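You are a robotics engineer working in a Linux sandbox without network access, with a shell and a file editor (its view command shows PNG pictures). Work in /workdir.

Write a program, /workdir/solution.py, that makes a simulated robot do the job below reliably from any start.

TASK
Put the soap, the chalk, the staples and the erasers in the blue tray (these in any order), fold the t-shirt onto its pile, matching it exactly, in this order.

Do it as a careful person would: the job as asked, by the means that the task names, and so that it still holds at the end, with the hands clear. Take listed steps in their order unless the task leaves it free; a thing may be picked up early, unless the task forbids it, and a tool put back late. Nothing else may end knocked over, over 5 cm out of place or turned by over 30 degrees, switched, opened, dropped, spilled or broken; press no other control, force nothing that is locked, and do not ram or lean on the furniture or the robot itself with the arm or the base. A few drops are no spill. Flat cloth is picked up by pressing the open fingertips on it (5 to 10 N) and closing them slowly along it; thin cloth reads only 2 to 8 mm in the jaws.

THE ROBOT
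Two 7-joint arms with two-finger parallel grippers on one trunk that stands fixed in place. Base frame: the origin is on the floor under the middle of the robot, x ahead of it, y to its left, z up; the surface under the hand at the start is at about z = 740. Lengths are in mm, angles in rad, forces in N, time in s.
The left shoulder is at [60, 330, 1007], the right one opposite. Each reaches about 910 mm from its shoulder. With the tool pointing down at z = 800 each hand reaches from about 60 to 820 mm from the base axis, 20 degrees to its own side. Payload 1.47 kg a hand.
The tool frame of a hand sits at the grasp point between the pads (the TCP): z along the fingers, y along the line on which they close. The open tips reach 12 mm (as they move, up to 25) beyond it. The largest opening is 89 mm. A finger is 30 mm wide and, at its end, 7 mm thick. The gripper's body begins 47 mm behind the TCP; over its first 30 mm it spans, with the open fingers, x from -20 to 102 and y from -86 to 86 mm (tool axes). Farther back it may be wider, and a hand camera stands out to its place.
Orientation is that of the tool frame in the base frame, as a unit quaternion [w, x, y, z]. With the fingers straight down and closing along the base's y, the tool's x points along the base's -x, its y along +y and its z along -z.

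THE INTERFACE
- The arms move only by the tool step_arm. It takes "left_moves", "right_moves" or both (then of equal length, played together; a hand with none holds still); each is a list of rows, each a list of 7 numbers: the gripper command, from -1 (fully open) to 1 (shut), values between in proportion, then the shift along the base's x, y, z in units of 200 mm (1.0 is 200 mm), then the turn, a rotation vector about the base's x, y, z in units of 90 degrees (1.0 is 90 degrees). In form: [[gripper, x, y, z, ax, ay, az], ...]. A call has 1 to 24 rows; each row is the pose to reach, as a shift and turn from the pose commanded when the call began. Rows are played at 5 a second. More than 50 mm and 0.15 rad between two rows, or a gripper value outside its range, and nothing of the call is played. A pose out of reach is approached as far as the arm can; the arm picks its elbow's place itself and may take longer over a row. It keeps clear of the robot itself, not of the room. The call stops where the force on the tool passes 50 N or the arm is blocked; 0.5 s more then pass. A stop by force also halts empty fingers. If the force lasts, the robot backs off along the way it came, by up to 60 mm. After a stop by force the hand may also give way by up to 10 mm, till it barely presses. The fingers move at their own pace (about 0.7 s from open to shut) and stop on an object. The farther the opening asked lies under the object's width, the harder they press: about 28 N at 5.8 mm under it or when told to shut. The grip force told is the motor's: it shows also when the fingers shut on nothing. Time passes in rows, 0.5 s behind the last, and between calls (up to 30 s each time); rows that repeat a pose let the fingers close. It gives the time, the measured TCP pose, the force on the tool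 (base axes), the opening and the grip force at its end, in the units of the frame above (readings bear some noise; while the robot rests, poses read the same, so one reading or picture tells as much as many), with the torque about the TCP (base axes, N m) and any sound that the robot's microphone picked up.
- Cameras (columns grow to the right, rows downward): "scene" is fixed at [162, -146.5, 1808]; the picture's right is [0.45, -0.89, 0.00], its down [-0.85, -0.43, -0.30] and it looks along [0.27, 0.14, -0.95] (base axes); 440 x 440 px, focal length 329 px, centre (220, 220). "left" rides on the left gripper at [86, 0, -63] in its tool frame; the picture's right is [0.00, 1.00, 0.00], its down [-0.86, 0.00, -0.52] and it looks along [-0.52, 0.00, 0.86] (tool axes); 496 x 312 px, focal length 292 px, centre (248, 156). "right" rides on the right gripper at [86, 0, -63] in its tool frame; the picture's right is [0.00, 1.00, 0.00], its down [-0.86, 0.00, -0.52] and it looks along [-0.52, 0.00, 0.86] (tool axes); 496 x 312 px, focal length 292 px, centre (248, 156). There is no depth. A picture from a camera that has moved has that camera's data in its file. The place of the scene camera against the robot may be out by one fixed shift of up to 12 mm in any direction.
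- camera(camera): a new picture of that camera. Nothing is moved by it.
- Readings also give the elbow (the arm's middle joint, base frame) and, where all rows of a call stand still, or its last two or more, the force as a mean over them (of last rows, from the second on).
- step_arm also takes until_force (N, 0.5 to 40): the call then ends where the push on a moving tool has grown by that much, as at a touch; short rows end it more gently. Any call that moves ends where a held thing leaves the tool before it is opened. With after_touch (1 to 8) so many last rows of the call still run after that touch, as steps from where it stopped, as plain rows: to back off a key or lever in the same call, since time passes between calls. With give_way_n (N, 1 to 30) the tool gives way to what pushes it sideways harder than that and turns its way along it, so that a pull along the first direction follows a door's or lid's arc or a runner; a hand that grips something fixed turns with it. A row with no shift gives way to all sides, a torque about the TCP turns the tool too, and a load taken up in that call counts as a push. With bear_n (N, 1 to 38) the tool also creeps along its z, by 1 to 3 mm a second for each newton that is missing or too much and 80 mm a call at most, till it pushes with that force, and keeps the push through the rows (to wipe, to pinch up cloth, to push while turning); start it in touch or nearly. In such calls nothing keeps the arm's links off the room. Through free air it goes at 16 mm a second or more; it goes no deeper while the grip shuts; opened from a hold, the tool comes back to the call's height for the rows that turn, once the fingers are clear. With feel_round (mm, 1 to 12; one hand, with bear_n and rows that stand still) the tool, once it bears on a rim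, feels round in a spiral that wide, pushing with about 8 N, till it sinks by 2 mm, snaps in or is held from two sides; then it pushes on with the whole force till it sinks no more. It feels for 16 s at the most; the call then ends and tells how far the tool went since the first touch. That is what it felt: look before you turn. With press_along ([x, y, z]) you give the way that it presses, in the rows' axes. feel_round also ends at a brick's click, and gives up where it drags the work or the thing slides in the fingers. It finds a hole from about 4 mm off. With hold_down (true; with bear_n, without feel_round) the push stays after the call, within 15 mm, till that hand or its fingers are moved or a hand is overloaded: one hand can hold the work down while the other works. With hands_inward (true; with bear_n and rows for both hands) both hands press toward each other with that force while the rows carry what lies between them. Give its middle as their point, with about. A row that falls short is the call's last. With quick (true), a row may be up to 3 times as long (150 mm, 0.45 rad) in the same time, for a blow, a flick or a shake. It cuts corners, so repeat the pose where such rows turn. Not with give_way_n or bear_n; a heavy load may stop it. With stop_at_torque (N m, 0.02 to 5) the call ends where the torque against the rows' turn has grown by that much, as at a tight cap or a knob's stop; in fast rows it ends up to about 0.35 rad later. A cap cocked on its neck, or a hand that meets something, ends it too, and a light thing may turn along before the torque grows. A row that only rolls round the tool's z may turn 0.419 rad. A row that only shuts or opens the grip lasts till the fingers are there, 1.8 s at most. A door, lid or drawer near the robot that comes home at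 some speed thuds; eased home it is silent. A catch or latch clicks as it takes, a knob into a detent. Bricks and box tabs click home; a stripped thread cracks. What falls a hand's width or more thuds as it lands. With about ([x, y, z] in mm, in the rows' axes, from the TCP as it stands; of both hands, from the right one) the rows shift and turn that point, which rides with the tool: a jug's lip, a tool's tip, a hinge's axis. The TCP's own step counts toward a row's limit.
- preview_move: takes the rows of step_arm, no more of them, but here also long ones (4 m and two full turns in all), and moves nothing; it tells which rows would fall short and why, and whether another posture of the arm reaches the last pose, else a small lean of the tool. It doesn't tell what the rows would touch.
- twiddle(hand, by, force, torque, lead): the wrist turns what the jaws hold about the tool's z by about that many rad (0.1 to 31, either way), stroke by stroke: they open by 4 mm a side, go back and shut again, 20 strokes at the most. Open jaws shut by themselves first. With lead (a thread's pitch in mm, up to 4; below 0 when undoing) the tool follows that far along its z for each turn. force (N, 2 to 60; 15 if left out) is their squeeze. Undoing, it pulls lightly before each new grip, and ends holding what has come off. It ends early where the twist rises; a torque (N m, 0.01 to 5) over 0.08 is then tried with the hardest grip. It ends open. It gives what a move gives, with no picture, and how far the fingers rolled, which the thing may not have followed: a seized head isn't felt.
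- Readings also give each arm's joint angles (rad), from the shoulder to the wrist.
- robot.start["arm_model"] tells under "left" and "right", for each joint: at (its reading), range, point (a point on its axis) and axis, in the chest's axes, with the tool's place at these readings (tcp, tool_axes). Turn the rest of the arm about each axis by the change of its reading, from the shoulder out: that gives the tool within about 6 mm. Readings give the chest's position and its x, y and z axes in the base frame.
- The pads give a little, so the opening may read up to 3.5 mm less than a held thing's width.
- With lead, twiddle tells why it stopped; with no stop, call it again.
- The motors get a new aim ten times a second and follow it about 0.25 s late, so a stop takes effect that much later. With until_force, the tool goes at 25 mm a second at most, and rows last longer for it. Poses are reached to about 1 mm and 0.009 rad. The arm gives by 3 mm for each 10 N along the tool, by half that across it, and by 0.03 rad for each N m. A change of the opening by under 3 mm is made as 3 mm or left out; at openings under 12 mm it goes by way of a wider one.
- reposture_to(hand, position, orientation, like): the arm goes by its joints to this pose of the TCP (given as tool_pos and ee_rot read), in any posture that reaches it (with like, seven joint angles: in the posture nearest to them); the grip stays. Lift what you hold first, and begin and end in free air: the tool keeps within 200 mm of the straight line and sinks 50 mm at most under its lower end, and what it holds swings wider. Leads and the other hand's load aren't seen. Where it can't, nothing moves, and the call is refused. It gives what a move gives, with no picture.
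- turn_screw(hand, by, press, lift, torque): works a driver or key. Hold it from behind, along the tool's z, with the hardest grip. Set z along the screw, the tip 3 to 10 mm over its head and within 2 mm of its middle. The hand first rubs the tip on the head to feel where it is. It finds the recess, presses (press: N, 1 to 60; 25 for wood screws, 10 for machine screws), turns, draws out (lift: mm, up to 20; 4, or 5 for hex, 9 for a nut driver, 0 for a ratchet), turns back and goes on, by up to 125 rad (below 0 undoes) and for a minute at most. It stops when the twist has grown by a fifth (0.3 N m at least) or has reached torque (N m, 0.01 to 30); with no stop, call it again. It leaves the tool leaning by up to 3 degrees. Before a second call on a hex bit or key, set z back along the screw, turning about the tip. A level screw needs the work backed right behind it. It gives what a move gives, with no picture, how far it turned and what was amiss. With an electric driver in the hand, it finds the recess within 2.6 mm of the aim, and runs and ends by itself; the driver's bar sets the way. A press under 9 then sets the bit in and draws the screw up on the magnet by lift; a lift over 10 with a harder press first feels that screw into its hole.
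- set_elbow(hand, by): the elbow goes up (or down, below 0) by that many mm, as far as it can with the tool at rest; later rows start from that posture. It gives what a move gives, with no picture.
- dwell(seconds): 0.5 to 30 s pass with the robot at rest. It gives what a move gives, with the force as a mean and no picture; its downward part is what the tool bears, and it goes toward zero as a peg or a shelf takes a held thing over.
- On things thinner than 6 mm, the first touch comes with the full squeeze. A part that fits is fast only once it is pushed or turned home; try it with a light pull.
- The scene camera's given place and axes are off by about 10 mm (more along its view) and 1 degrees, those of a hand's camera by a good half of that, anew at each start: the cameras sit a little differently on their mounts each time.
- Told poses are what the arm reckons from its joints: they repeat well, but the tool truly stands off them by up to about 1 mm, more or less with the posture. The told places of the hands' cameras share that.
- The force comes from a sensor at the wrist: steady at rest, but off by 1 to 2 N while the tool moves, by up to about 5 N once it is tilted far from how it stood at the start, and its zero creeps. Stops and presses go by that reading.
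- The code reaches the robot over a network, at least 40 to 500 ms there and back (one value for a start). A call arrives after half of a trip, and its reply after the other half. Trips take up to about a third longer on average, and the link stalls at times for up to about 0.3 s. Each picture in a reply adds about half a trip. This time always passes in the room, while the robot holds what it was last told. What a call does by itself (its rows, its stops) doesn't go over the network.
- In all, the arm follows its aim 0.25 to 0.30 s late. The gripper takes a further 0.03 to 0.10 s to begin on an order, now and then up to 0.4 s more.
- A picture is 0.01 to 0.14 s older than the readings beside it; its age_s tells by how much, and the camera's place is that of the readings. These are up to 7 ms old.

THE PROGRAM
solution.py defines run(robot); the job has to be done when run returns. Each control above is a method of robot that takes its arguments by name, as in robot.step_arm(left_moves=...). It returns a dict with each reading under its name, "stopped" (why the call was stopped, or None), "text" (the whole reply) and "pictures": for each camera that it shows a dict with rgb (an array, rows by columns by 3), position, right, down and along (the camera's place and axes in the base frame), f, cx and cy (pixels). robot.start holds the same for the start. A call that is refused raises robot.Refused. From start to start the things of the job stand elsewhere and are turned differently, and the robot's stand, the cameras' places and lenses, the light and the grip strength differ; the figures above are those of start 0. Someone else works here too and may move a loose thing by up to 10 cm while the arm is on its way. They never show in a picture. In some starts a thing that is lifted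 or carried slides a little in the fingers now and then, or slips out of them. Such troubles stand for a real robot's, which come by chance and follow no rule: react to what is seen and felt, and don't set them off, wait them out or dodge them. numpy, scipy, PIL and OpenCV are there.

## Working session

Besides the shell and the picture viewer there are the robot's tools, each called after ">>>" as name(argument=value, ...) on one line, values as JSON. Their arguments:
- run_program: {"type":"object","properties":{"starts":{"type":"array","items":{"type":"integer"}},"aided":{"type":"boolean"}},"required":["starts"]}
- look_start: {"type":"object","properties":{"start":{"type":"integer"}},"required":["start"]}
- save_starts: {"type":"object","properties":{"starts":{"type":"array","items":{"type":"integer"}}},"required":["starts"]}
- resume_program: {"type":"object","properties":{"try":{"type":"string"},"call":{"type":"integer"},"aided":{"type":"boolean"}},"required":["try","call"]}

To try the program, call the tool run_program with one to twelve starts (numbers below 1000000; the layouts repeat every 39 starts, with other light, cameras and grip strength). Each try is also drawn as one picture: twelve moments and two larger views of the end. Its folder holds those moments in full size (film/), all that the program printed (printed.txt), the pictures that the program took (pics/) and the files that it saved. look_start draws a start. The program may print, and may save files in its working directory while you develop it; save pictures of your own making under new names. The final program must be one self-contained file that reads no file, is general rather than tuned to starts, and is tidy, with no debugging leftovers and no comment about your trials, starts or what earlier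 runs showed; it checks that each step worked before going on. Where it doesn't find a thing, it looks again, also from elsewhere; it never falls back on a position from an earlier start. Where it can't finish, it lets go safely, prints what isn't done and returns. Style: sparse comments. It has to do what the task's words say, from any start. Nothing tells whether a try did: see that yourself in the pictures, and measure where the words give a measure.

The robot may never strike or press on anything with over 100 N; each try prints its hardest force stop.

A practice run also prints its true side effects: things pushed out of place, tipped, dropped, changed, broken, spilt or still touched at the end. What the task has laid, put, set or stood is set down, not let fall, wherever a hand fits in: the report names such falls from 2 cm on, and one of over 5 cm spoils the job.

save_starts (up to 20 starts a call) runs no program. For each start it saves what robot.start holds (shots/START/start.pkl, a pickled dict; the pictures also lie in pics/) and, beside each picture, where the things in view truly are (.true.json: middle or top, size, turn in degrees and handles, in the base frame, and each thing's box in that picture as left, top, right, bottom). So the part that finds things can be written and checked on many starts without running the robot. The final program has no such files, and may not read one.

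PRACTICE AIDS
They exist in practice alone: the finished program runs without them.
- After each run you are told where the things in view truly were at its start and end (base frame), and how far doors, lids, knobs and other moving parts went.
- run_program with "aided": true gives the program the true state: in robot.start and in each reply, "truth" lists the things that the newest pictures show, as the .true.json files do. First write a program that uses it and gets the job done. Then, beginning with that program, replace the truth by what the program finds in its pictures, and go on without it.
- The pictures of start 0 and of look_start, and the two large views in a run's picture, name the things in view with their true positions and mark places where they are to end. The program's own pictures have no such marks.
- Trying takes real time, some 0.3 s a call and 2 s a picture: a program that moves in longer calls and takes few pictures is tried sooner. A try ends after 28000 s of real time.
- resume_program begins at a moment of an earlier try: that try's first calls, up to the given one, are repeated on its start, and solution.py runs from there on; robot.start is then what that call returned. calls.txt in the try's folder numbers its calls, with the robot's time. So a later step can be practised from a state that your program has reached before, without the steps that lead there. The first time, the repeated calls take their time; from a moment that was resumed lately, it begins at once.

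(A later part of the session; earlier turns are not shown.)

```bash
cd /workdir; cat src/a_head.py src/b_arms.py src/c_see.py
```

```text
"""Puts four boxes into the blue tray, then spreads, folds and stacks the t-shirt.

Lengths are in mm and angles in rad, in the base frame.
"""
import cv2
import numpy as np
from scipy import ndimage as ndi
from scipy.optimize import least_squares
from scipy.spatial.transform import Rotation as Rot

HANDS = ("left", "right")
SIDE = {"left": 1, "right": -1}
SHOULDER = {"left": np.array([60.0, 330, 1007]), "right": np.array([60.0, -330, 1007])}
EASY_POSTURE = [0.2, -0.3, 0, 1.6, 0, 1.3, 0]
TIP = 24.0  # shut fingertips beyond the TCP
WRIST_REACH = 628.0
TABLE = 740.0

BOXES = {"soap": (72, 46, 28), "chalk": (84, 40, 24), "staples": (64, 36, 26), "erasers": (70, 42, 30)}
TRAY = (270, 150, 30)
FOLDED = (229, 189, 21)
PILE_TOP = TABLE + 50


class Failed(Exception):
    """A step that could not be done."""


# ---------------------------------------------------------------- geometry

def wrap(a):
    return (a + np.pi) % (2 * np.pi) - np.pi


def nearest_half_turn(a, ref):
    return ref + wrap(2 * (a - ref)) / 2


def at(xy, z):
    return np.array([xy[0], xy[1], z], float)


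def unit(a):
    return np.array([np.cos(a), np.sin(a)])


def angle(v):
    return float(np.arctan2(v[1], v[0]))


def norm(v):
    return float(np.linalg.norm(v))


def hat(v):
    return np.asarray(v, float) / max(norm(v), 1e-9)


def perp(v):
    return np.array([-v[1], v[0]])


def cuboid(centre, yaw, size, foot):
    u = unit(yaw)
    return np.array([at(centre + i * u * size[0] / 2 + j * perp(u) * size[1] / 2, foot + k * size[2])
                     for k in (0, 1) for i, j in ((1, 1), (-1, 1), (-1, -1), (1, -1))])


# ---------------------------------------------------------------- moving

def bearing(hand, p):
    return angle(np.asarray(p[:2]) - SHOULDER[hand][:2])


def radius(hand, p):
    return norm(np.asarray(p[:2]) - SHOULDER[hand][:2])


def orient(yaw, tilt=0.0, toward=None):
    """Fingers down, camera on the side yaw, then the fingertips swung by tilt toward a heading."""
    axis = at(perp(unit(yaw if toward is None else toward)), 0)
    return Rot.from_rotvec(-tilt * axis) * Rot.from_euler("z", yaw) * Rot.from_quat([1, 0, 0, 0])


def in_reach(hand, tip, turn):
    z = turn.apply([0, 0, 1.0])
    wrist = np.asarray(tip) - (247 + TIP) * z - SHOULDER[hand]
    along = wrist @ z
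    return np.hypot(along, norm(wrist - along * z) - 76) < WRIST_REACH


def upright(hand, tip, yaw):
    """The pose at tip that leans no more than the arm's reach demands."""
    for tilt in np.arange(0, 1.2, 0.02):
        turn = orient(yaw, tilt, bearing(hand, tip))
        if in_reach(hand, tip, turn):
            break
    return np.array(tip, float), turn


def level_grasp(hand, tip, yaw, freedom):
    """The yaw and tilt nearest to the wish at which both fingertips meet the table, or None."""
    options = []
    for change in np.arange(-freedom, freedom + 0.01, 0.1):
        outward = np.cos(yaw + change - bearing(hand, tip)) > 0
        for tilt in np.arange(0, 0.8, 0.04) if outward else -np.arange(0, 0.4, 0.04):
            if in_reach(hand, tip, orient(yaw + change, tilt)):
                options.append((abs(change) + 1.2 * abs(tilt), yaw + change, tilt))
                break
    return min(options)[1:] if options else None


def subdivide(keys, steps):
    """Rows between the keys, so that no entry changes by more than its step."""
    keys = np.array(keys, float)
    rows = []
    for a, b in zip(keys[:-1], keys[1:]):
        n = max(1, int(np.ceil(np.max(abs(b - a) / steps))))
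        rows += [a + (b - a) * k / n for k in range(1, n + 1)]
    return rows


class Arms:
    """Moves the hands through waypoints (fingertip, orientation, opening); None keeps the former value."""

    def __init__(self, robot):
        self.robot, self.state = robot, robot.start
        self.gap = {hand: 89.0 for hand in HANDS}
        self.sync()

    def sync(self):
        self.tcp = {h: np.array(self.state[h + "_tool_pos"], float) for h in HANDS}
        self.turn = {h: Rot.from_quat(np.roll(self.state[h + "_ee_rot"], -1)) for h in HANDS}

    def tip(self, hand):
        return self.tcp[hand] + self.turn[hand].apply([0, 0, TIP])

    def opening(self, hand):
        return self.state[hand + "_opening"]

    def go(self, routes, step=46.0, pause=0, **options):
        """Tells whether the whole way was played."""
        now = {h: (self.tip(h), self.turn[h], self.gap[h]) for h in routes}
        rows = {h: [] for h in routes}
        for k in range(max(map(len, routes.values()))):
            goal, n = {}, 1
            for h, route in routes.items():
                wish = tuple(route[min(k, len(route) - 1)]) + (None,) * 2
                goal[h] = tuple(old if new is None else new for old, new in zip(now[h], wish))
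                swing = (goal[h][1] * now[h][1].inv()).magnitude()
                n = max(n, int(np.ceil((norm(goal[h][0] - now[h][0]) + TIP * swing) / step)), int(np.ceil(swing / 0.145)))
            for h in routes:
                (p, start, _), (q, end, gap) = now[h], goal[h]
                for f in np.arange(1, n + 1) / n:
                    turn = Rot.from_rotvec((end * start.inv()).as_rotvec() * f) * start
                    rows[h].append((p + f * (q - p) - turn.apply([0, 0, TIP]), turn, gap))
            now = goal
        return self.play({h: r + r[-1:] * pause for h, r in rows.items()}, options)

    def play(self, rows, options):
        for first in range(0, max(map(len, rows.values())), 24):
            moves = {}
            for h in rows:
                part = rows[h][first:first + 24]
                moves[h + "_moves"] = [[float(v) for v in (np.clip(1 - gap / 44.5, -1, 1), *(p - self.tcp[h]) / 200,
                                                           *(turn * self.turn[h].inv()).as_rotvec() / (np.pi / 2))]
                                       for p, turn, gap in part]
                self.tcp[h], self.turn[h], self.gap[h] = part[-1]
            try:
                self.state = self.robot.step_arm(**moves, **options)
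                cut_short = self.state["stopped"] or "out of reach" in self.state["text"]
            except self.robot.Refused:
                cut_short = True
            if cut_short or options:
                self.sync()
            if cut_short:
                return False
        return True

    def grip(self, hands, gap, **options):
        return self.go({h: [(None, None, gap)] for h in hands}, **options)

    def rise(self, hands, z):
        low = [h for h in hands if self.tip(h)[2] < z - 5]
        return not low or self.go({h: [(at(self.tip(h), z),)] for h in low})

    def reposture(self, hand, tip, turn):
        try:
            self.state = self.robot.reposture_to(
                hand=hand, position=[float(v) for v in tip - turn.apply([0, 0, TIP])],
                orientation=[float(v) for v in np.roll(turn.as_quat(), 1)], like=EASY_POSTURE)
        except self.robot.Refused:
            return False
        self.sync()
        return not self.state["stopped"]

    def is_cramped(self, hand):
        joints = self.state[hand + "_joint angles"]
        return abs(joints[2]) > 1.1 or abs(joints[4]) > 1.4 or joints[5] < 0.3

    def picture(self, hand):
        return self.robot.camera(camera=hand)["pictures"][hand]


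# ---------------------------------------------------------------- seeing

def remount(picture, mount):
    """The picture with its camera's place corrected by a small shift and turn in the camera's axes."""
    axes = np.array([picture["right"], picture["down"], picture["along"]], float).T
    turned = axes @ Rot.from_rotvec(mount[3:]).as_matrix()
    return dict(picture, position=picture["position"] + axes @ mount[:3],
                right=turned[:, 0], down=turned[:, 1], along=turned[:, 2])


def project(picture, points):
    d = np.asarray(points, float) - picture["position"]
    depth = np.maximum(d @ picture["along"], 1.0)
    return np.stack([picture["cx"] + picture["f"] * (d @ picture["right"]) / depth,
                     picture["cy"] + picture["f"] * (d @ picture["down"]) / depth], -1)


def disc(radius):
    n = 2 * int(round(radius)) + 1
    return cv2.getStructuringElement(cv2.MORPH_ELLIPSE, (n, n))


class TopView:
    """A picture laid onto a level plane, with colours taken relative to the table's wood."""

    def __init__(self, picture, centre, half, z=TABLE + 5, step=2.0):
        self.picture, self.z, self.step = picture, z, step
        half = np.broadcast_to(half, 2)
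        self.origin = np.asarray(centre[:2], float) - half
        self.xy = self.origin + step * np.stack(np.meshgrid(*[np.arange(2 * h / step) for h in half], indexing="ij"), -1)
        rgb = cv2.GaussianBlur(picture["rgb"].astype(np.float32), (0, 0), 0.7) + 4
        r, g, b = np.log(rgb).transpose(2, 0, 1)
        tone = np.dstack([r - g, b - g, g])
        wood = (r - g > 0.1) & (r - g < 0.5) & (b - g < -0.15) & (b - g > -0.6) & (g > 3.8)
        tone -= np.median(tone[wood], axis=0) if wood.sum() > 2000 else np.float32([0.22, -0.34, 4.7])
        fingers = (tone[..., 2] < -0.8) & (tone[..., 0] > -0.33) & (tone[..., 1] < 0.5)
        fingers[:int(0.62 * len(fingers))] = False
        clear = ~ndi.binary_dilation(ndi.binary_opening(fingers, disc(4)), iterations=2)
        uv = project(picture, np.dstack([self.xy, np.full(self.xy.shape[:2], z)])).astype(np.float32) - 0.5
        self.seen = cv2.remap(clear.astype(np.uint8), uv, None, cv2.INTER_NEAREST) > 0
        self.red, self.blue, self.light = cv2.remap(tone, uv, None, cv2.INTER_LINEAR).transpose(2, 0, 1)

    def colour(self, name):
        r, b, light = self.red, self.blue, self.light
        return self.seen & {
            "wood": lambda: (abs(r) < 0.1) & (abs(b) < 0.13) & (light > -0.9),
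            "teal": lambda: (r < -0.42) & (b > -0.2 * r - 0.02) & (b < 0.48),
            "orange": lambda: (r > 0.04) & (b < -0.12) & (r - b > 0.4),
            "white": lambda: (r > -0.32) & (r < -0.09) & (b > 0.14) & (b < 0.45) & (light > -0.2),
            "blue": lambda: (b > 0.55) & (r < -0.25),
            "soap": lambda: (r < -0.3) & (b < 0.12),
            "chalk": lambda: (b < -0.2) & (r < 0.0) & (r > -0.3),
            "staples": lambda: (r > 0.2) & (b > 0.0),
        }[name]()

    def onto(self, points):
        """Where points in space appear on the plane."""
        eye = self.picture["position"]
        d = np.asarray(points, float) - eye
        return eye[:2] + d[..., :2] * (self.z - eye[2]) / d[..., 2:]

    def raised(self, xy, z):
        """Where something that appears at xy lies if its height is z."""
        eye = self.picture["position"]
        return eye[:2] + (xy - eye[:2]) * (z - eye[2]) / (self.z - eye[2])

    def area_of(self, corners):
        cells = np.round((self.onto(corners) - self.origin)[:, ::-1] / self.step).astype(np.int32)
        return cv2.fillConvexPoly(np.zeros(self.seen.shape, np.uint8), cv2.convexHull(cells), 1) > 0

    def blobs(self, mask, least, gap=0.0):
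        """Connected parts of at least so many square mm, largest first."""
        mask = mask.astype(np.uint8)
        if gap:
            mask = cv2.morphologyEx(mask, cv2.MORPH_CLOSE, disc(gap / 2 / self.step))
        labels, _ = ndi.label(cv2.morphologyEx(mask, cv2.MORPH_OPEN, disc(max(1, 2 / self.step))))
        areas = np.bincount(labels.ravel())[1:] * self.step ** 2
        return [labels == i + 1 for i in np.argsort(-areas) if areas[i] >= least]

    def is_cut(self, blob):
        return bool((ndi.binary_dilation(blob, iterations=2) & ~ndi.binary_erosion(self.seen)).any())


class Solid:
    """The block of a given size whose outline best fits a blob."""

    WAYS = np.array([unit(a) for a in np.arange(32) * np.pi / 16]).T

    def __init__(self, view, blob, size, foot, rounded=0.0):
        points = view.xy[blob]
        extent = (points @ self.WAYS).max(0) + view.step / 2
        _, (w, h), degrees = cv2.minAreaRect(points.astype(np.float32))
        guess = [*view.raised(points.mean(0), foot + size[2] / 2), np.radians(degrees + (90 if h > w else 0))]

        core = (size[0] - 2 * rounded, size[1] - 2 * rounded, size[2])

        def misfit(q):
            beyond = view.onto(cuboid(q[:2], q[2], core, foot)) @ self.WAYS + rounded - extent
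            top, whole = beyond[4:].max(0), beyond.max(0)  # a shaded side may be missing from the blob
            return np.where(abs(top) < abs(whole), top, whole)

        fit = least_squares(misfit, guess, loss="soft_l1", f_scale=2.0, x_scale=[1, 1, 0.02])
        self.centre, self.yaw = fit.x[:2], nearest_half_turn(fit.x[2], 0.0)
        self.size, self.foot, self.error = size, foot, float(np.sqrt(np.mean(fit.fun ** 2)))
        self.axis = unit(self.yaw)

    def corners(self, margin=0.0):
        size = (self.size[0] + 2 * margin, self.size[1] + 2 * margin, self.size[2])
        return cuboid(self.centre, self.yaw, size, self.foot)

    def local(self, points):
        return (np.asarray(points)[..., :2] - self.centre) @ np.array([self.axis, perp(self.axis)]).T


def find_box(view, name):
    """The box of that name, lying on any of its faces, or None."""
    a, b, c = BOXES[name]
    found = []
    for blob in view.blobs(view.colour("white" if name == "erasers" else name), 500, gap=14):
        if blob.sum() * view.step ** 2 > 9000 or view.is_cut(blob):
            continue
        if name == "erasers" and (view.blue[ndi.binary_fill_holes(blob)] > 0.42).mean() < 0.02:
            continue
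        for size, doubt in (((a, b, c), 0.0), ((a, c, b), 0.7), ((b, c, a), 1.0)):
            box = Solid(view, blob, size, TABLE)
            found.append((box.error + doubt, box))
    error, box = min(found, key=lambda f: f[0], default=(np.inf, None))
    return box if error < 5.5 else None


def find_tray(view):
    for blob in view.blobs(view.colour("blue"), 15000, gap=8):
        tray = Solid(view, blob, TRAY, TABLE, rounded=12)
        if tray.error < 7 and not view.is_cut(blob):
            return tray
    return None


def find_print(view, cloth):
    """The middle of the printed sun and the way from the hills to it (toward the collar), or None."""
    suns = view.blobs(view.colour("white") & cloth, 500)
    hills = view.colour("orange") & cloth
    if not suns or hills.sum() * view.step ** 2 < 900:
        return None
    sun = view.xy[suns[0]].mean(0)
    return sun, hat(sun - view.xy[hills].mean(0))


def find_pile(view):
    """The stack of folded shirts, its axis pointing to the collars, or None."""
    for blob in view.blobs(view.colour("teal") | view.colour("orange"), 25000, gap=8):
        blob = ndi.binary_fill_holes(blob)
        pile = Solid(view, blob, (FOLDED[0] + 4, FOLDED[1], 15), PILE_TOP - 22, rounded=35)
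        mark = find_print(view, blob)
        if mark and pile.error < 11 and not view.is_cut(blob):
            pile.axis = pile.axis * np.sign(pile.axis @ mark[1])
            pile.yaw = angle(pile.axis)
            return pile
    return None


def find_table_edge(view):
    """The least x at which the table is seen."""
    wood = view.blobs(view.colour("wood"), 0)[0]
    first = view.xy[wood.argmax(0)[wood.any(0)], 0]
    return float(np.percentile(view.raised(first, TABLE)[:, 0], 12))


def fit_mount(sightings):
    """How the hand's camera sits off its told place, from things seen in several pictures.

    A sighting is (name, picture, the thing's middle as that picture alone gives it).
    """
    names = sorted({name for name, _, _ in sightings})
    pixels = [project(picture, point) for _, picture, point in sightings]
    spread = np.array([4.0] * 3 + [0.007] * 3)

    def misfit(q):
        places = dict(zip(names, q[6:].reshape(-1, 2)))
        errors = [project(remount(picture, q[:6] * spread), at(places[name], point[2])) - pixel
                  for (name, picture, point), pixel in zip(sightings, pixels)]
        return np.concatenate([np.ravel(errors) / 0.4, q[:6] / 2])

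    guess = [np.mean([point[:2] for n, _, point in sightings if n == name], axis=0) for name in names]
    q = np.concatenate([np.zeros(6), np.ravel(guess)])
    for loss in ("soft_l1", "cauchy"):
        q = least_squares(misfit, q, loss=loss, f_scale=2.0).x
    return q[:6] * spread
```

```bash
cd /workdir; cat src/d_outline.py src/e_bench.py
```

```text
class Outline:
    """The shirt as it lies: its rim every 2 mm anticlockwise, the outward normals and its print."""

    def __init__(self, view, cloth):
        self.view, self.cloth = view, cloth
        self.points = view.xy[cloth]
        self.centre, self.area = self.points.mean(0), cloth.sum() * view.step ** 2
        cells = max(cv2.findContours(cloth.astype(np.uint8), cv2.RETR_EXTERNAL, cv2.CHAIN_APPROX_NONE)[0], key=len)[:, 0]
        rim = ndi.gaussian_filter1d(view.xy[cells[:, 1], cells[:, 0]], 1.5, axis=0, mode="wrap")
        if np.sum(rim[:, 0] * np.roll(rim[:, 1], -1) - rim[:, 1] * np.roll(rim[:, 0], -1)) < 0:
            rim = rim[::-1]
        rim = np.vstack([rim, rim[:1]])
        length = np.r_[0, np.cumsum(np.linalg.norm(np.diff(rim, axis=0), axis=1))]
        self.rim = np.stack([np.interp(np.arange(0, length[-1], 2.0), length, rim[:, k]) for k in (0, 1)], 1)
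        way = np.roll(self.rim, -7, 0) - np.roll(self.rim, 7, 0)
        self.normal = np.stack([way[:, 1], -way[:, 0]], 1) / np.linalg.norm(way, axis=1)[:, None]
        self.mark = find_print(view, cloth)
        self.face_up = (view.colour("orange") & cloth).sum() * view.step ** 2 > 500

    def point(self, i):
        return self.rim[i % len(self.rim)]

    def farthest(self, p):
        return int(np.argmax(np.linalg.norm(self.rim - p, axis=1)))

    def closest(self, p):
        return int(np.argmin(np.linalg.norm(self.rim - p, axis=1)))

    def frame(self, origin, up):
        """The cloth's points as distances along up and to the left of it."""
        return ((self.points - origin) @ np.array([up, perp(up)]).T).T

    def end_of(self, origin, way):
        """The last point of cloth on the line through origin."""
        along, aside = self.frame(origin, way)
        on_line = abs(aside) < 6
        if not on_line.any():
            raise Failed("the shirt does not lie where it was laid")
        return origin + way * along[on_line].max()

    def collar(self):
        """The rim index of the middle of the neck's notch, and how unlike a notch it is."""
        rim = self.rim @ [1, 1j]
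        i, k = np.arange(len(rim))[:, None], np.arange(21, 33)

        def on(j):
            return rim[j % len(rim)]

        a, b = on(i - k), on(i + k)
        chord = (b - a) / abs(b - a)
        traits = [(abs(b - a) - 103) / 6]
        traits += [(((on(i + j * k // 2) - a) / chord).imag - depth) / 2.5 for j, depth in ((-1, 8.5), (0, 11.5), (1, 8.5))]
        for n in (8, 30):
            traits += [(np.angle((on(i + k + n) - b) / chord) - 0.52) / 0.15, (np.angle((a - on(i - k - n)) / chord) + 0.52) / 0.15]
        unlike = np.sqrt(np.mean(np.square(traits), axis=0)).min(1)
        return int(unlike.argmin()), float(unlike.min())


def find_shirt(view, pile):
    teal = view.colour("teal") | view.colour("orange")
    if pile:
        teal &= ~view.area_of(cuboid(pile.centre, pile.yaw, (FOLDED[0] + 36, FOLDED[1] + 26, 42), PILE_TOP - 42))
    blobs = view.blobs(teal, 9000, gap=6)
    return Outline(view, ndi.binary_fill_holes(blobs[0])) if blobs else None


# ---------------------------------------------------------------- the workplace

PARK = {"left": (np.array([400.0, 450, 1000]), orient(0, 0.1)),
        "right": (np.array([400.0, -330, 1000]), orient(0.2, 0.1))}
CAMERA = np.array([86.0, 0, -63 - TIP])  # from the fingertips, in the tool's axes
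CAMERA_TILT = 0.544


class Bench:
    """The arms, their cameras and where the tray, the pile and the table's edge are."""

    def __init__(self, robot):
        self.arms = Arms(robot)
        self.mount = {hand: np.zeros(6) for hand in HANDS}
        self.tray = self.pile = self.edge = None

    def picture(self, hand):
        return remount(self.arms.picture(hand), self.mount[hand])

    def park(self, hand):
        self.arms.rise([hand], 860)
        self.settle({hand: PARK[hand]})

    def settle(self, poses):
        """Brings empty hands to poses in free air, in an easy posture."""
        arms = self.arms
        routes = {h: [(at(arms.tip(h), max(arms.tip(h)[2], 840)),), (*pose, 89)] for h, pose in poses.items()}
        arrived = arms.go(routes)
        for h, pose in poses.items():
            if arms.is_cramped(h) or not arrived:
                arms.rise([h], 950)
                arms.reposture(h, *pose)
        if not arrived:
            arms.grip(poses, 89)

    def look_down(self, xy, z=1320, yaw=0.0):
        """A picture straight down from the left hand, with the right one out of the way."""
        turn = orient(yaw, CAMERA_TILT)
        eye = at(xy, z)
        while not in_reach("left", eye - turn.apply(CAMERA), turn):
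            eye += 10 * hat(SHOULDER["left"] - eye)
        self.settle({"left": (eye - turn.apply(CAMERA), turn), "right": PARK["right"]})
        return self.picture("left")

    @staticmethod
    def overview(picture):
        return TopView(picture, (520, 220), (400, 680), z=TABLE + 15, step=1.5)

    def survey(self):
        for hand, y in (("left", 250), ("right", -250)):
            self.arms.reposture(hand, np.array([450.0, y, 1030]), orient(0, 0.3))
        first = self.look_down((450, 220), 1330)
        view = self.overview(first)
        boxes = [box.centre for box in (find_box(view, name) for name in BOXES) if box]
        x, y = np.mean(boxes, axis=0) if boxes else (380, 220)
        pictures = [first,
                    self.look_down((x + 50, y - 20), 1280, np.pi / 2),
                    self.look_down((x + 110, y + 340), 1220),
                    self.look_down((x + 110, y - 260), 1250),
                    self.look_down((x + 50, y), 1200, -np.pi / 2)]
        sightings = []
        for picture in pictures:
            view = self.overview(picture)
            for name in BOXES:
                box = find_box(view, name)
                if box:
                    sightings.append((name, picture, at(box.centre, TABLE + box.size[2] / 2)))
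        if sightings:
            self.mount["left"] = fit_mount(sightings)
        views = [self.overview(remount(picture, self.mount["left"])) for picture in pictures]
        self.edge = min(map(find_table_edge, views))
        self.pile = find_pile(views[2]) or self.search(find_pile, (x + 150, y + 350))
        self.tray = find_tray(views[3]) or self.search(find_tray, (x + 150, y - 300))

    def search(self, find, xy, z=1280):
        """Looks for a thing from above xy, then from places around it."""
        for shift in ((0, 0), (-80, 0), (0, 150), (0, -150), (120, 0)):
            thing = find(self.overview(self.look_down(np.add(xy, shift), z)))
            if thing:
                return thing
        return None
```

```bash
cd /workdir; cat src/g_hold.py src/h_spread.py src/i_fold.py dev/instr.py dev/run1.py
```

```text
# ---------------------------------------------------------------- handling cloth

def work_centre(bench):
    """The middle of the free table between the tray and the pile."""
    right = bench.tray.corners()[:, 1].max()
    left = bench.pile.corners()[:, 1].min()
    return np.array([max(bench.edge, 260) + 250, (left + right) / 2])


def look_at_shirt(bench):
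    home = work_centre(bench)
    centre, shirt = home, None
    for z, shift in ((1320, (-60, -200)), (1380, (-60, 200)), (1380, (150, 0))):
        view = TopView(bench.look_down(centre, z), centre, 420)
        seen = find_shirt(view, bench.pile)
        if seen and not view.is_cut(seen.cloth):
            return seen
        shirt = seen or shirt
        centre = (seen.points.min(0) + seen.points.max(0)) / 2 - [40, 0] if seen else home + shift
    if not shirt:
        raise Failed("the t-shirt is not to be seen")
    return shirt


def is_free(bench, xy, yaw, width):
    """Whether open fingers can come down on the table here."""
    pads = cuboid(xy, yaw, (30, width + 16, 0), TABLE)
    pads = np.vstack([pads[:4], (pads[:4] + np.roll(pads[:4], 1, 0)) / 2])
    clear = [(abs(thing.local(pads)) - np.array(thing.size[:2]) / 2).max(1).min() > margin
             for thing, margin in ((bench.tray, 6), (bench.pile, 12))]
    return all(clear) and pads[:, 0].min() > bench.edge - 8


def pinch(bench, grasps, width, force=7, z=TABLE + 6):
    """Presses the open fingertips on the cloth and shuts them. A grasp is (xy, yaw, tilt)."""
    arms, routes = bench.arms, {}
    for hand, (xy, yaw, tilt) in grasps.items():
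        turn, goal, now = orient(yaw, tilt), at(xy, z + 15 * abs(np.sin(tilt))), arms.tip(hand)
        halfway = upright(hand, at((now[:2] + xy) / 2, max(900, (now[2] + 820) / 2)), yaw / 2)
        routes[hand] = [halfway, (goal - turn.apply([0, 0, 70]), turn, width), (goal,)]
    if arms.go(routes):
        arms.grip(grasps, 0, bear_n=force)
        if holds(arms, grasps):
            return True
    let_go(arms, grasps)
    return False


def holds(arms, hands):
    return all(arms.opening(hand) > 0.9 for hand in hands)


def let_go(arms, hands, gap=28, away=(0, 0)):
    """Opens low over the table and draws the fingers off the cloth."""
    high = [h for h in hands if arms.tip(h)[2] > PILE_TOP + 60]
    if high and holds(arms, high[:1]) | holds(arms, high[-1:]):
        arms.go({h: [upright(h, at(arms.tip(h), PILE_TOP + 40), angle(arms.turn[h].apply([1, 0, 0])))] for h in high})
    arms.grip(hands, gap)
    arms.go({h: [(arms.tip(h) + at(away, 25),), (arms.tip(h) + at(away, 75),)] for h in hands})


def carry_one(arms, keys, **options):
    """Moves the left hand through keys (x, y, z, yaw)."""
    route = [upright("left", key[:3], key[3]) for key in subdivide(keys, [130, 130, 130, 0.8])]
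    return arms.go({"left": route}, **options) and holds(arms, ["left"])


class Span:
    """Cloth held between both hands. Its pose is (x, y, z, line, length), line from the right hand to the left."""

    def __init__(self, bench, grasps):
        self.arms = bench.arms
        left, right = grasps["left"][0], grasps["right"][0]
        line = np.pi / 2 + wrap(angle(left - right) - np.pi / 2)
        self.twist = {h: grasps[h][1] - line for h in HANDS}
        self.pose = np.array([*(left + right) / 2, TABLE + 6, line, norm(left - right)])

    @classmethod
    def take(cls, bench, pairs, last_line, width=44, freedom=1.0):
        """Pinches the best of the (left, right) pairs of spots; a spot is (xy, the way the fingers close)."""
        plans = []
        for pair in pairs:
            line = np.pi / 2 + wrap(angle(pair[0][0] - pair[1][0]) - np.pi / 2)
            length = norm(pair[0][0] - pair[1][0])
            if not -0.9 < line < 3.2:
                continue
            options = {h: cls.grasps(bench, h, spot, line, last_line, width, freedom) for h, spot in zip(HANDS, pair)}
            for cost_l, inward_l, left in options["left"]:
                for cost_r, inward_r, right in options["right"]:
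                    crowding = (inward_l + inward_r) * 105 + 90 - length
                    if crowding < 20:
                        cost = cost_l + cost_r + 0.3 * abs(line - 1.7) + max(crowding + 60, 0) / 100
                        plans.append((cost, {"left": left, "right": right}))
        if not plans:
            return None
        grasps = min(plans, key=lambda plan: plan[0])[1]
        return cls(bench, grasps) if pinch(bench, grasps, width) else None

    @staticmethod
    def grasps(bench, hand, spot, line, last_line, width, freedom):
        """The ways to pinch a spot, as (cost, how far the camera points at the other hand, grasp)."""
        xy, closing = spot
        ways = []
        for quarter in (-1, 1):
            wish = bearing(hand, xy) + wrap(angle(closing) + quarter * np.pi / 2 - bearing(hand, xy))
            grasp = level_grasp(hand, at(xy, TABLE + 5), wish, freedom)
            if not grasp or not is_free(bench, xy, grasp[0], width):
                continue
            yaw, tilt = grasp
            roll = max(abs(yaw - bearing(hand, xy)), abs(yaw + last_line - line - bearing(hand, work_centre(bench))))
            if roll < 2.5:
                cost = abs(yaw - wish) + 1.2 * abs(tilt) + 0.15 * roll ** 2
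                ways.append((cost, max(-SIDE[hand] * np.cos(yaw - line), 0), (xy, yaw, tilt)))
        return ways

    def carry(self, keys, **options):
        rows = subdivide([self.pose, *keys], [120, 120, 120, 0.4, 200])
        routes = {h: [upright(h, at(row[:2] + SIDE[h] * unit(row[3]) * row[4] / 2, row[2]), self.twist[h] + row[3])
                      for row in rows] for h in HANDS}
        self.pose = rows[-1]
        done = self.arms.go(routes, **options)
        return (done or "until_force" in options) and holds(self.arms, HANDS)

    def tighten(self, most):
        """Moves the hands apart until the cloth pulls."""
        held = self.carry([[*self.pose[:4], most]], until_force=3)
        self.pose[4] = norm(self.arms.tip("left") - self.arms.tip("right"))
        return held

    def hang_and_lay(self, start, end, lines, drop, length):
        """Lifts the cloth clear, then trails it from start to end, so that it comes to lie smooth."""
        here, way = self.pose, hat(end - start)
        top, slack = TABLE + drop + 35, min(length, here[4]) - 5
        lifted = [[*(here[:2] + start) / 2, (TABLE + top) / 2 + 45, (here[3] + lines[0]) / 2, slack],
                  [*start, top, lines[0], slack]]
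        done = self.carry(lifted, pause=1) and self.tighten(length)
        taut = self.pose[4]
        laid = [[*start + 30 * way, top - 55, lines[0], taut],
                [*end - 100 * way, TABLE + 55, lines[1], taut],
                [*end, TABLE + 14, lines[1], taut]]
        done = done and self.carry(laid, step=40)
        let_go(self.arms, HANDS, away=10 * way)
        return done


# ---------------------------------------------------------------- spreading the shirt

DIAGONAL = 455  # a hem corner is at least this far from the opposite sleeve
SHIRT_LENGTH = 400
NEAREST_HOLD = 270


def rim_spot(shirt, i, inset=15):
    i %= len(shirt.rim)
    return shirt.rim[i] - inset * shirt.normal[i], shirt.normal[i]


def tip_spot(shirt, i, inset=15):
    tip = shirt.rim[i]
    way = hat(tip - shirt.rim[np.linalg.norm(shirt.rim - tip, axis=1) < 60].mean(0))
    return tip - inset * way, way


def farthest_lay(bench, near, heading, length, limit):
    """The farthest point on a ray at which both hands still reach, holding a span across it."""
    across = nearest_half_turn(heading + np.pi / 2, np.pi / 2)
    point = np.array(near, float)
    while point[0] < bench.edge + 540 and all(radius(h, point + SIDE[h] * unit(across) * length / 2) < limit for h in HANDS):
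        point += 5 * unit(heading)
    return point


def draw_out(bench, shirt, tip):
    """Hangs the shirt from one tip and trails it across the table. Returns where that tip was laid."""
    arms, centre = bench.arms, work_centre(bench)
    for i in np.argsort(np.linalg.norm(shirt.rim - shirt.rim[tip], axis=1))[::10]:
        xy, way = tip_spot(shirt, i)
        grasp = level_grasp("left", at(xy, TABLE + 5), nearest_half_turn(angle(way) + np.pi / 2, bearing("left", xy)), 1.5)
        if grasp and is_free(bench, xy, grasp[0], 44):
            break
    else:
        raise Failed("the t-shirt is out of reach")
    if not pinch(bench, {"left": (xy, *grasp)}, 44):
        return None
    start, end = centre + [-200, -130], centre + [250, 170]
    way, yaw = hat(end - start), grasp[0]
    hung = carry_one(arms, [[*arms.tip("left"), yaw], [*(xy + start) / 2, 1050, yaw], [*start, 1290, 0]], pause=2)
    laid = hung and carry_one(arms, [[*start, 1290, 0], [*start + 40 * way, 1220, 0],
                                     [*end - 90 * way, TABLE + 70, 0], [*end, TABLE + 20, 0]])
    let_go(arms, ["left"], gap=40)
    return end if laid else None


def lay_by_diagonal(bench, shirt, attempt):
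    """What hangs lowest from one corner is the opposite corner; laid by both, the shirt shows its collar."""
    ends = np.array([shirt.rim @ unit(a) for a in np.arange(12) * np.pi / 6]).argmax(1)
    ends = ends[np.argsort(-np.linalg.norm(shirt.rim[ends] - shirt.centre, axis=1))]
    low = int(ends[0 if attempt < 2 else 3 * attempt % 8])
    for _ in range(3):
        laid = draw_out(bench, shirt, low)
        shirt = look_at_shirt(bench)
        held = shirt.farthest(shirt.centre) if laid is None else int(np.argmax(shirt.rim @ hat(laid - shirt.centre)))
        low = held if laid is None else shirt.farthest(shirt.rim[held])
        length = norm(shirt.rim[low] - shirt.rim[held])
        if length > DIAGONAL:
            break
    if length < DIAGONAL - 40:
        return
    spots = tip_spot(shirt, held), tip_spot(shirt, low)
    span = Span.take(bench, [spots, spots[::-1]], 2.0, freedom=1.5)
    if span:
        end = work_centre(bench) + [55, 0]
        start = np.array([max(end[0] - 310, NEAREST_HOLD), end[1] - 70])
        span.hang_and_lay(start, end, (1.65, 2.05), 260, length - 10)


def lay_lengthwise(bench, spots, length, away):
    """Lays the shirt held by two spots of one end, that end away from the robot or toward it."""
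    centre = work_centre(bench)
    slant = -0.15 if away else -0.35
    line = slant + np.pi / 2
    span = Span.take(bench, [spots, spots[::-1]], line)
    if not span:
        return None
    near_x = NEAREST_HOLD + (0 if away else max(bench.edge - 190, 40))
    near = np.array([near_x, centre[1] + (near_x - centre[0] - 40) * np.tan(slant)])
    far = farthest_lay(bench, near, slant, length, 835 if away else 855)
    start, end = (near, far) if away else (far, near)
    return hat(end - start) if span.hang_and_lay(start, end, (line, line), SHIRT_LENGTH, length) else None


def hem_spots(shirt, down):
    """Two spots just inside the corners at the end of the shirt that points along down."""
    corners = [shirt.rim[np.argmax(shirt.rim @ (down + 0.8 * s * perp(down)))] for s in (1, -1)]
    if not 215 < norm(corners[0] - corners[1]) < 335:
        return None
    across = hat(corners[1] - corners[0])
    out = perp(across) * np.sign(perp(across) @ down)
    return tuple((shirt.end_of(corner + 26 * s * across - 40 * out, out) - 15 * out, out) for corner, s in zip(corners, (1, -1)))


class Body:
    """The middle line of a shirt that lies open and face up: from the hem, by up, to the neck."""

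    def __init__(self, shirt):
        sun, up = shirt.mark
        i, self.collar_error = shirt.collar()
        neck = shirt.rim[i]
        if self.collar_error > 2.0 or hat(neck - sun) @ up < 0.8:
            self.collar_error, neck = np.inf, shirt.end_of(sun, up)
        for _ in range(3):
            along, aside = shirt.frame(neck, up)
            bands = [aside[abs(along + d) < 8] for d in (250, 290, 330)]
            bands = [b for b in bands if len(b)] or [aside]
            middle = np.median([(b.min() + b.max()) / 2 for b in bands])
            up = hat(290 * up - middle * perp(up))
        self.width = np.median([np.ptp(b) for b in bands])
        self.neck, self.up, self.hem = neck, up, shirt.end_of(neck, -up)
        self.length = norm(self.neck - self.hem)
        self.sun_aside = (sun - neck) @ perp(up)

    def is_flat(self):
        return 265 < self.width < 335 and self.length > 350 and abs(self.sun_aside) < 30


def spread(bench):
    """Returns the outline and the body of the shirt, lying open and face up."""
    failures = 0
    for _ in range(12):
        shirt = look_at_shirt(bench)
        i, unlike = shirt.collar()
        down = None
        if unlike < 1.7 and shirt.area > 55000:
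            down = lay_lengthwise(bench, (rim_spot(shirt, i + 50), rim_spot(shirt, i - 50)), 205, away=True)
            if down is not None:
                shirt = look_at_shirt(bench)
                spots = hem_spots(shirt, -down)
                if spots and lay_lengthwise(bench, spots, 265, away=not shirt.face_up) is not None:
                    shirt = look_at_shirt(bench)
                    body = shirt.mark and Body(shirt)
                    if body and body.is_flat():
                        return shirt, body
                continue
            shirt = look_at_shirt(bench)
        lay_by_diagonal(bench, shirt, failures)
        failures += 1
    raise Failed("the t-shirt would not lie flat")


# ---------------------------------------------------------------- folding

HALF_WIDTH = 95
TUNE = dict(line=40, half=60, lift=150)


def line_spots(shirt, through, way, inset=18):
    """The spots at both ends of a fold line: ahead on it, then behind."""
    return tuple((shirt.end_of(through, s * way) - s * inset * way, perp(way)) for s in (1, -1))


def fold_far_side(bench, shirt, body):
    """Hangs the shirt from one fold line and lays it with that side and its sleeve underneath."""
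    middle = (body.neck + body.hem) / 2
    pairs = [line_spots(shirt, middle - HALF_WIDTH * perp(way), way) for way in (body.up, -body.up)]
    span = Span.take(bench, pairs, np.pi / 2, TUNE["line"], freedom=0.3)
    if not span:
        return False
    end = work_centre(bench) + [max(bench.edge, 300) + 350 - work_centre(bench)[0], 0]
    start = np.array([max(end[0] - 420, NEAREST_HOLD), end[1]])
    return span.hang_and_lay(start, end, (np.pi / 2, np.pi / 2), 325, span.pose[4] + 20)


def straight_edge(shirt, outward):
    """A point on the long edge that faces outward, and the way along it, to the left."""
    rim = shirt.rim[shirt.normal @ outward > 0.85]
    across, along = rim @ outward, rim @ perp(outward)
    fit = least_squares(lambda q: q[0] + q[1] * (along - along.mean()) - across, [np.median(across), 0.0],
                        loss="soft_l1", f_scale=2.0).x
    return fit[0] * outward + along.mean() * perp(outward), hat(perp(outward) + fit[1] * outward)


def fold_near_side(bench, shirt):
    """Stands the middle panel up on the first fold and lays it back over the second side."""
    edge, way = straight_edge(shirt, np.array([1.0, 0]))
    inward = -perp(way)
    panel = 2 * HALF_WIDTH - 4
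    span = Span.take(bench, [line_spots(shirt, edge - panel * inward, way)], angle(way), TUNE["line"], freedom=0.3)
    if not span:
        return False
    base, line, length = span.pose[:2], span.pose[3], span.pose[4]
    reach = TUNE["lift"]

    def key(forward, height):
        return [*base + forward * inward, TABLE + height, line, length]

    done = span.carry([key(reach * (1 - np.cos(a)), 6 + reach * np.sin(a)) for a in (0.4, 0.8, 1.2, 1.45)], step=35)
    done = done and span.tighten(length + 15)
    length = span.pose[4]
    done = done and span.carry([key(0.45 * reach, 50), key(0, 14)], step=25)
    let_go(bench.arms, HANDS, away=-10 * inward)
    return done


def stack(bench, shirt):
    """Lifts the strip by its middle, so that it folds in half, and lays it on the pile."""
    arms = bench.arms
    edge, way = straight_edge(shirt, np.array([1.0, 0]))
    other, back = straight_edge(shirt, np.array([-1.0, 0]))
    up = hat(way - back)
    up *= np.sign(up @ shirt.mark[1])
    middle = (edge + other) / 2
    xy = middle + up * (np.percentile(shirt.frame(middle, up)[0], 99.8) - FOLDED[0] - 8)
    yaw = nearest_half_turn(angle(up) + np.pi / 2, 0)
    bench.pile = pile = bench.search(find_pile, bench.pile.centre - [40, 0], 1200) or bench.pile
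    if not pinch(bench, {"left": (xy, yaw, 0)}, TUNE["half"], force=8, z=TABLE + 12):
        return False
    last_yaw = yaw + wrap(pile.yaw - angle(up))
    near = pile.centre - pile.axis * (FOLDED[0] / 2 - TUNE["half"] / 2 + 5)

    def key(forward, height):
        return [*near + forward * pile.axis, PILE_TOP + height, last_yaw]

    done = carry_one(arms, [[*arms.tip("left"), yaw], [*xy + 15 * up, PILE_TOP + 235, yaw]], step=30, pause=2)
    done = done and carry_one(arms, [[*arms.tip("left"), yaw], key(235, 235)], step=35, pause=3)
    done = done and carry_one(arms, [key(235, 235), key(215, 195), key(60, 45), key(0, 16)], step=22)
    let_go(arms, ["left"], gap=34, away=-10 * pile.axis)
    return done


import time,pickle,sys
T0=time.time(); DEV={}
def log(*a):
    with open("log.txt","a") as f: print("[%.0f|%.0f]"%(time.time()-T0,DEV["a"].state["time"] if DEV else 0),*a,file=f)
def instrument(bench):
    A=bench.arms; DEV.update(a=A,n=0,tag="survey"); G=globals(); robot=A.robot
    np.set_printoptions(precision=2,suppress=True)
    def picture(hand):
        if A.state["time"]>DEV.get("cap",520): raise Failed("dev cap")
        r=robot.camera(camera=hand); p=r["pictures"][hand]; DEV["n"]+=1
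        pickle.dump({"pic":remount(p,bench.mount[hand]),"raw":p,"truth":r.get("truth"),"pile":bench.pile and (bench.pile.centre,bench.pile.yaw)},open("s%03d_%s_%s.pkl"%(DEV["n"],hand,DEV["tag"]),"wb"))
        for x in r.get("truth") or []:
            if x["name"]=="teal t-shirt" and DEV["tag"] in("far","near","stack"): log("  truth",x["corners"],x["top_z"],x["neck"])
        return p
    A.picture=picture
    def status(): return " ".join("%s:%s F%s o%s"%(h[0],np.round(A.tip(h)).astype(int).tolist(),A.state[h+"_contact_force"],A.opening(h)) for h in HANDS if A.gap[h]<5)
    play=A.play
    def played(rows,options):
        ok=play(rows,options)
        if not ok and not ("until_force" in options and "reach" not in A.state["text"] and len(rows)==2): log("  STOP",A.state["stopped"],[l[:160] for l in A.state["text"].split("\n") if "reach" in l],[(h[0],np.round(A.tip(h)).tolist(),A.state[h+"_joint angles"]) for h in rows])
        if "bear_n" in options or ("until_force" in options and len(rows)==2): log("  ",list(options)[0][:4],status())
        return ok
    A.play=played
    def wrapf(name,tag):
        f=G[name]
        def g(*a,**k):
            t=tag(*a,**k) if callable(tag) else tag
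            old=DEV["tag"]; 
            if name!="lay_by_diagonal": DEV["tag"]=t
            r=f(*a,**k); DEV["tag"]=t; log(t,"->",r if not hasattr(r,"centre") else r.centre); return r
        G[name]=g
    for name,tag in dict(stow_box=lambda b,n,*a:n,draw_out="long",lay_by_diagonal="diag",lay_lengthwise=lambda b,s,l,away:("shoulders" if l<230 else "hemaway" if away else "hemto"),fold_far_side="far",fold_near_side="near",stack="stack").items():
        if name in G: wrapf(name,tag)
def run(robot):
    bench = Bench(robot); instrument(bench)
    k=int(abs(robot.start["left_tool_pos"][0]*10))
    TUNE.update(line=(36,48)[k%2],half=(50,74)[k//2%2]); log(TUNE)
    try:
        bench.survey(); log("mount",bench.mount["left"].round(3),"edge",bench.edge,"pile",bench.pile.centre,bench.pile.yaw,"tray",bench.tray.centre,bench.tray.yaw)
        log("missing",stow_boxes(bench))
        shirt,body=spread(bench); log(vars(body))
        if fold_far_side(bench,shirt,body):
            if fold_near_side(bench,look_at_shirt(bench)):
                stack(bench,look_at_shirt(bench))
                bench.look_down(bench.pile.centre,1200)
                A=bench.arms; P=bench.pile
                A.go({"left":[(at(P.centre-[0,300],900),orient(1.57,1.2))]}); A.picture("left")
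                for a,b in ((-80,0),(-80,60),(-80,-60),(0,0)):
                    q=P.centre+a*P.axis+b*perp(P.axis)
                    A.go({"left":[(at(q,870),orient(0),0)]}); A.go({"left":[(at(q,795),)]},until_force=10); log("pat",A.tip("left")); A.rise(["left"],870)
                bench.look_down(bench.pile.centre,1200)
    except Exception:
        import traceback; log(traceback.format_exc())
```

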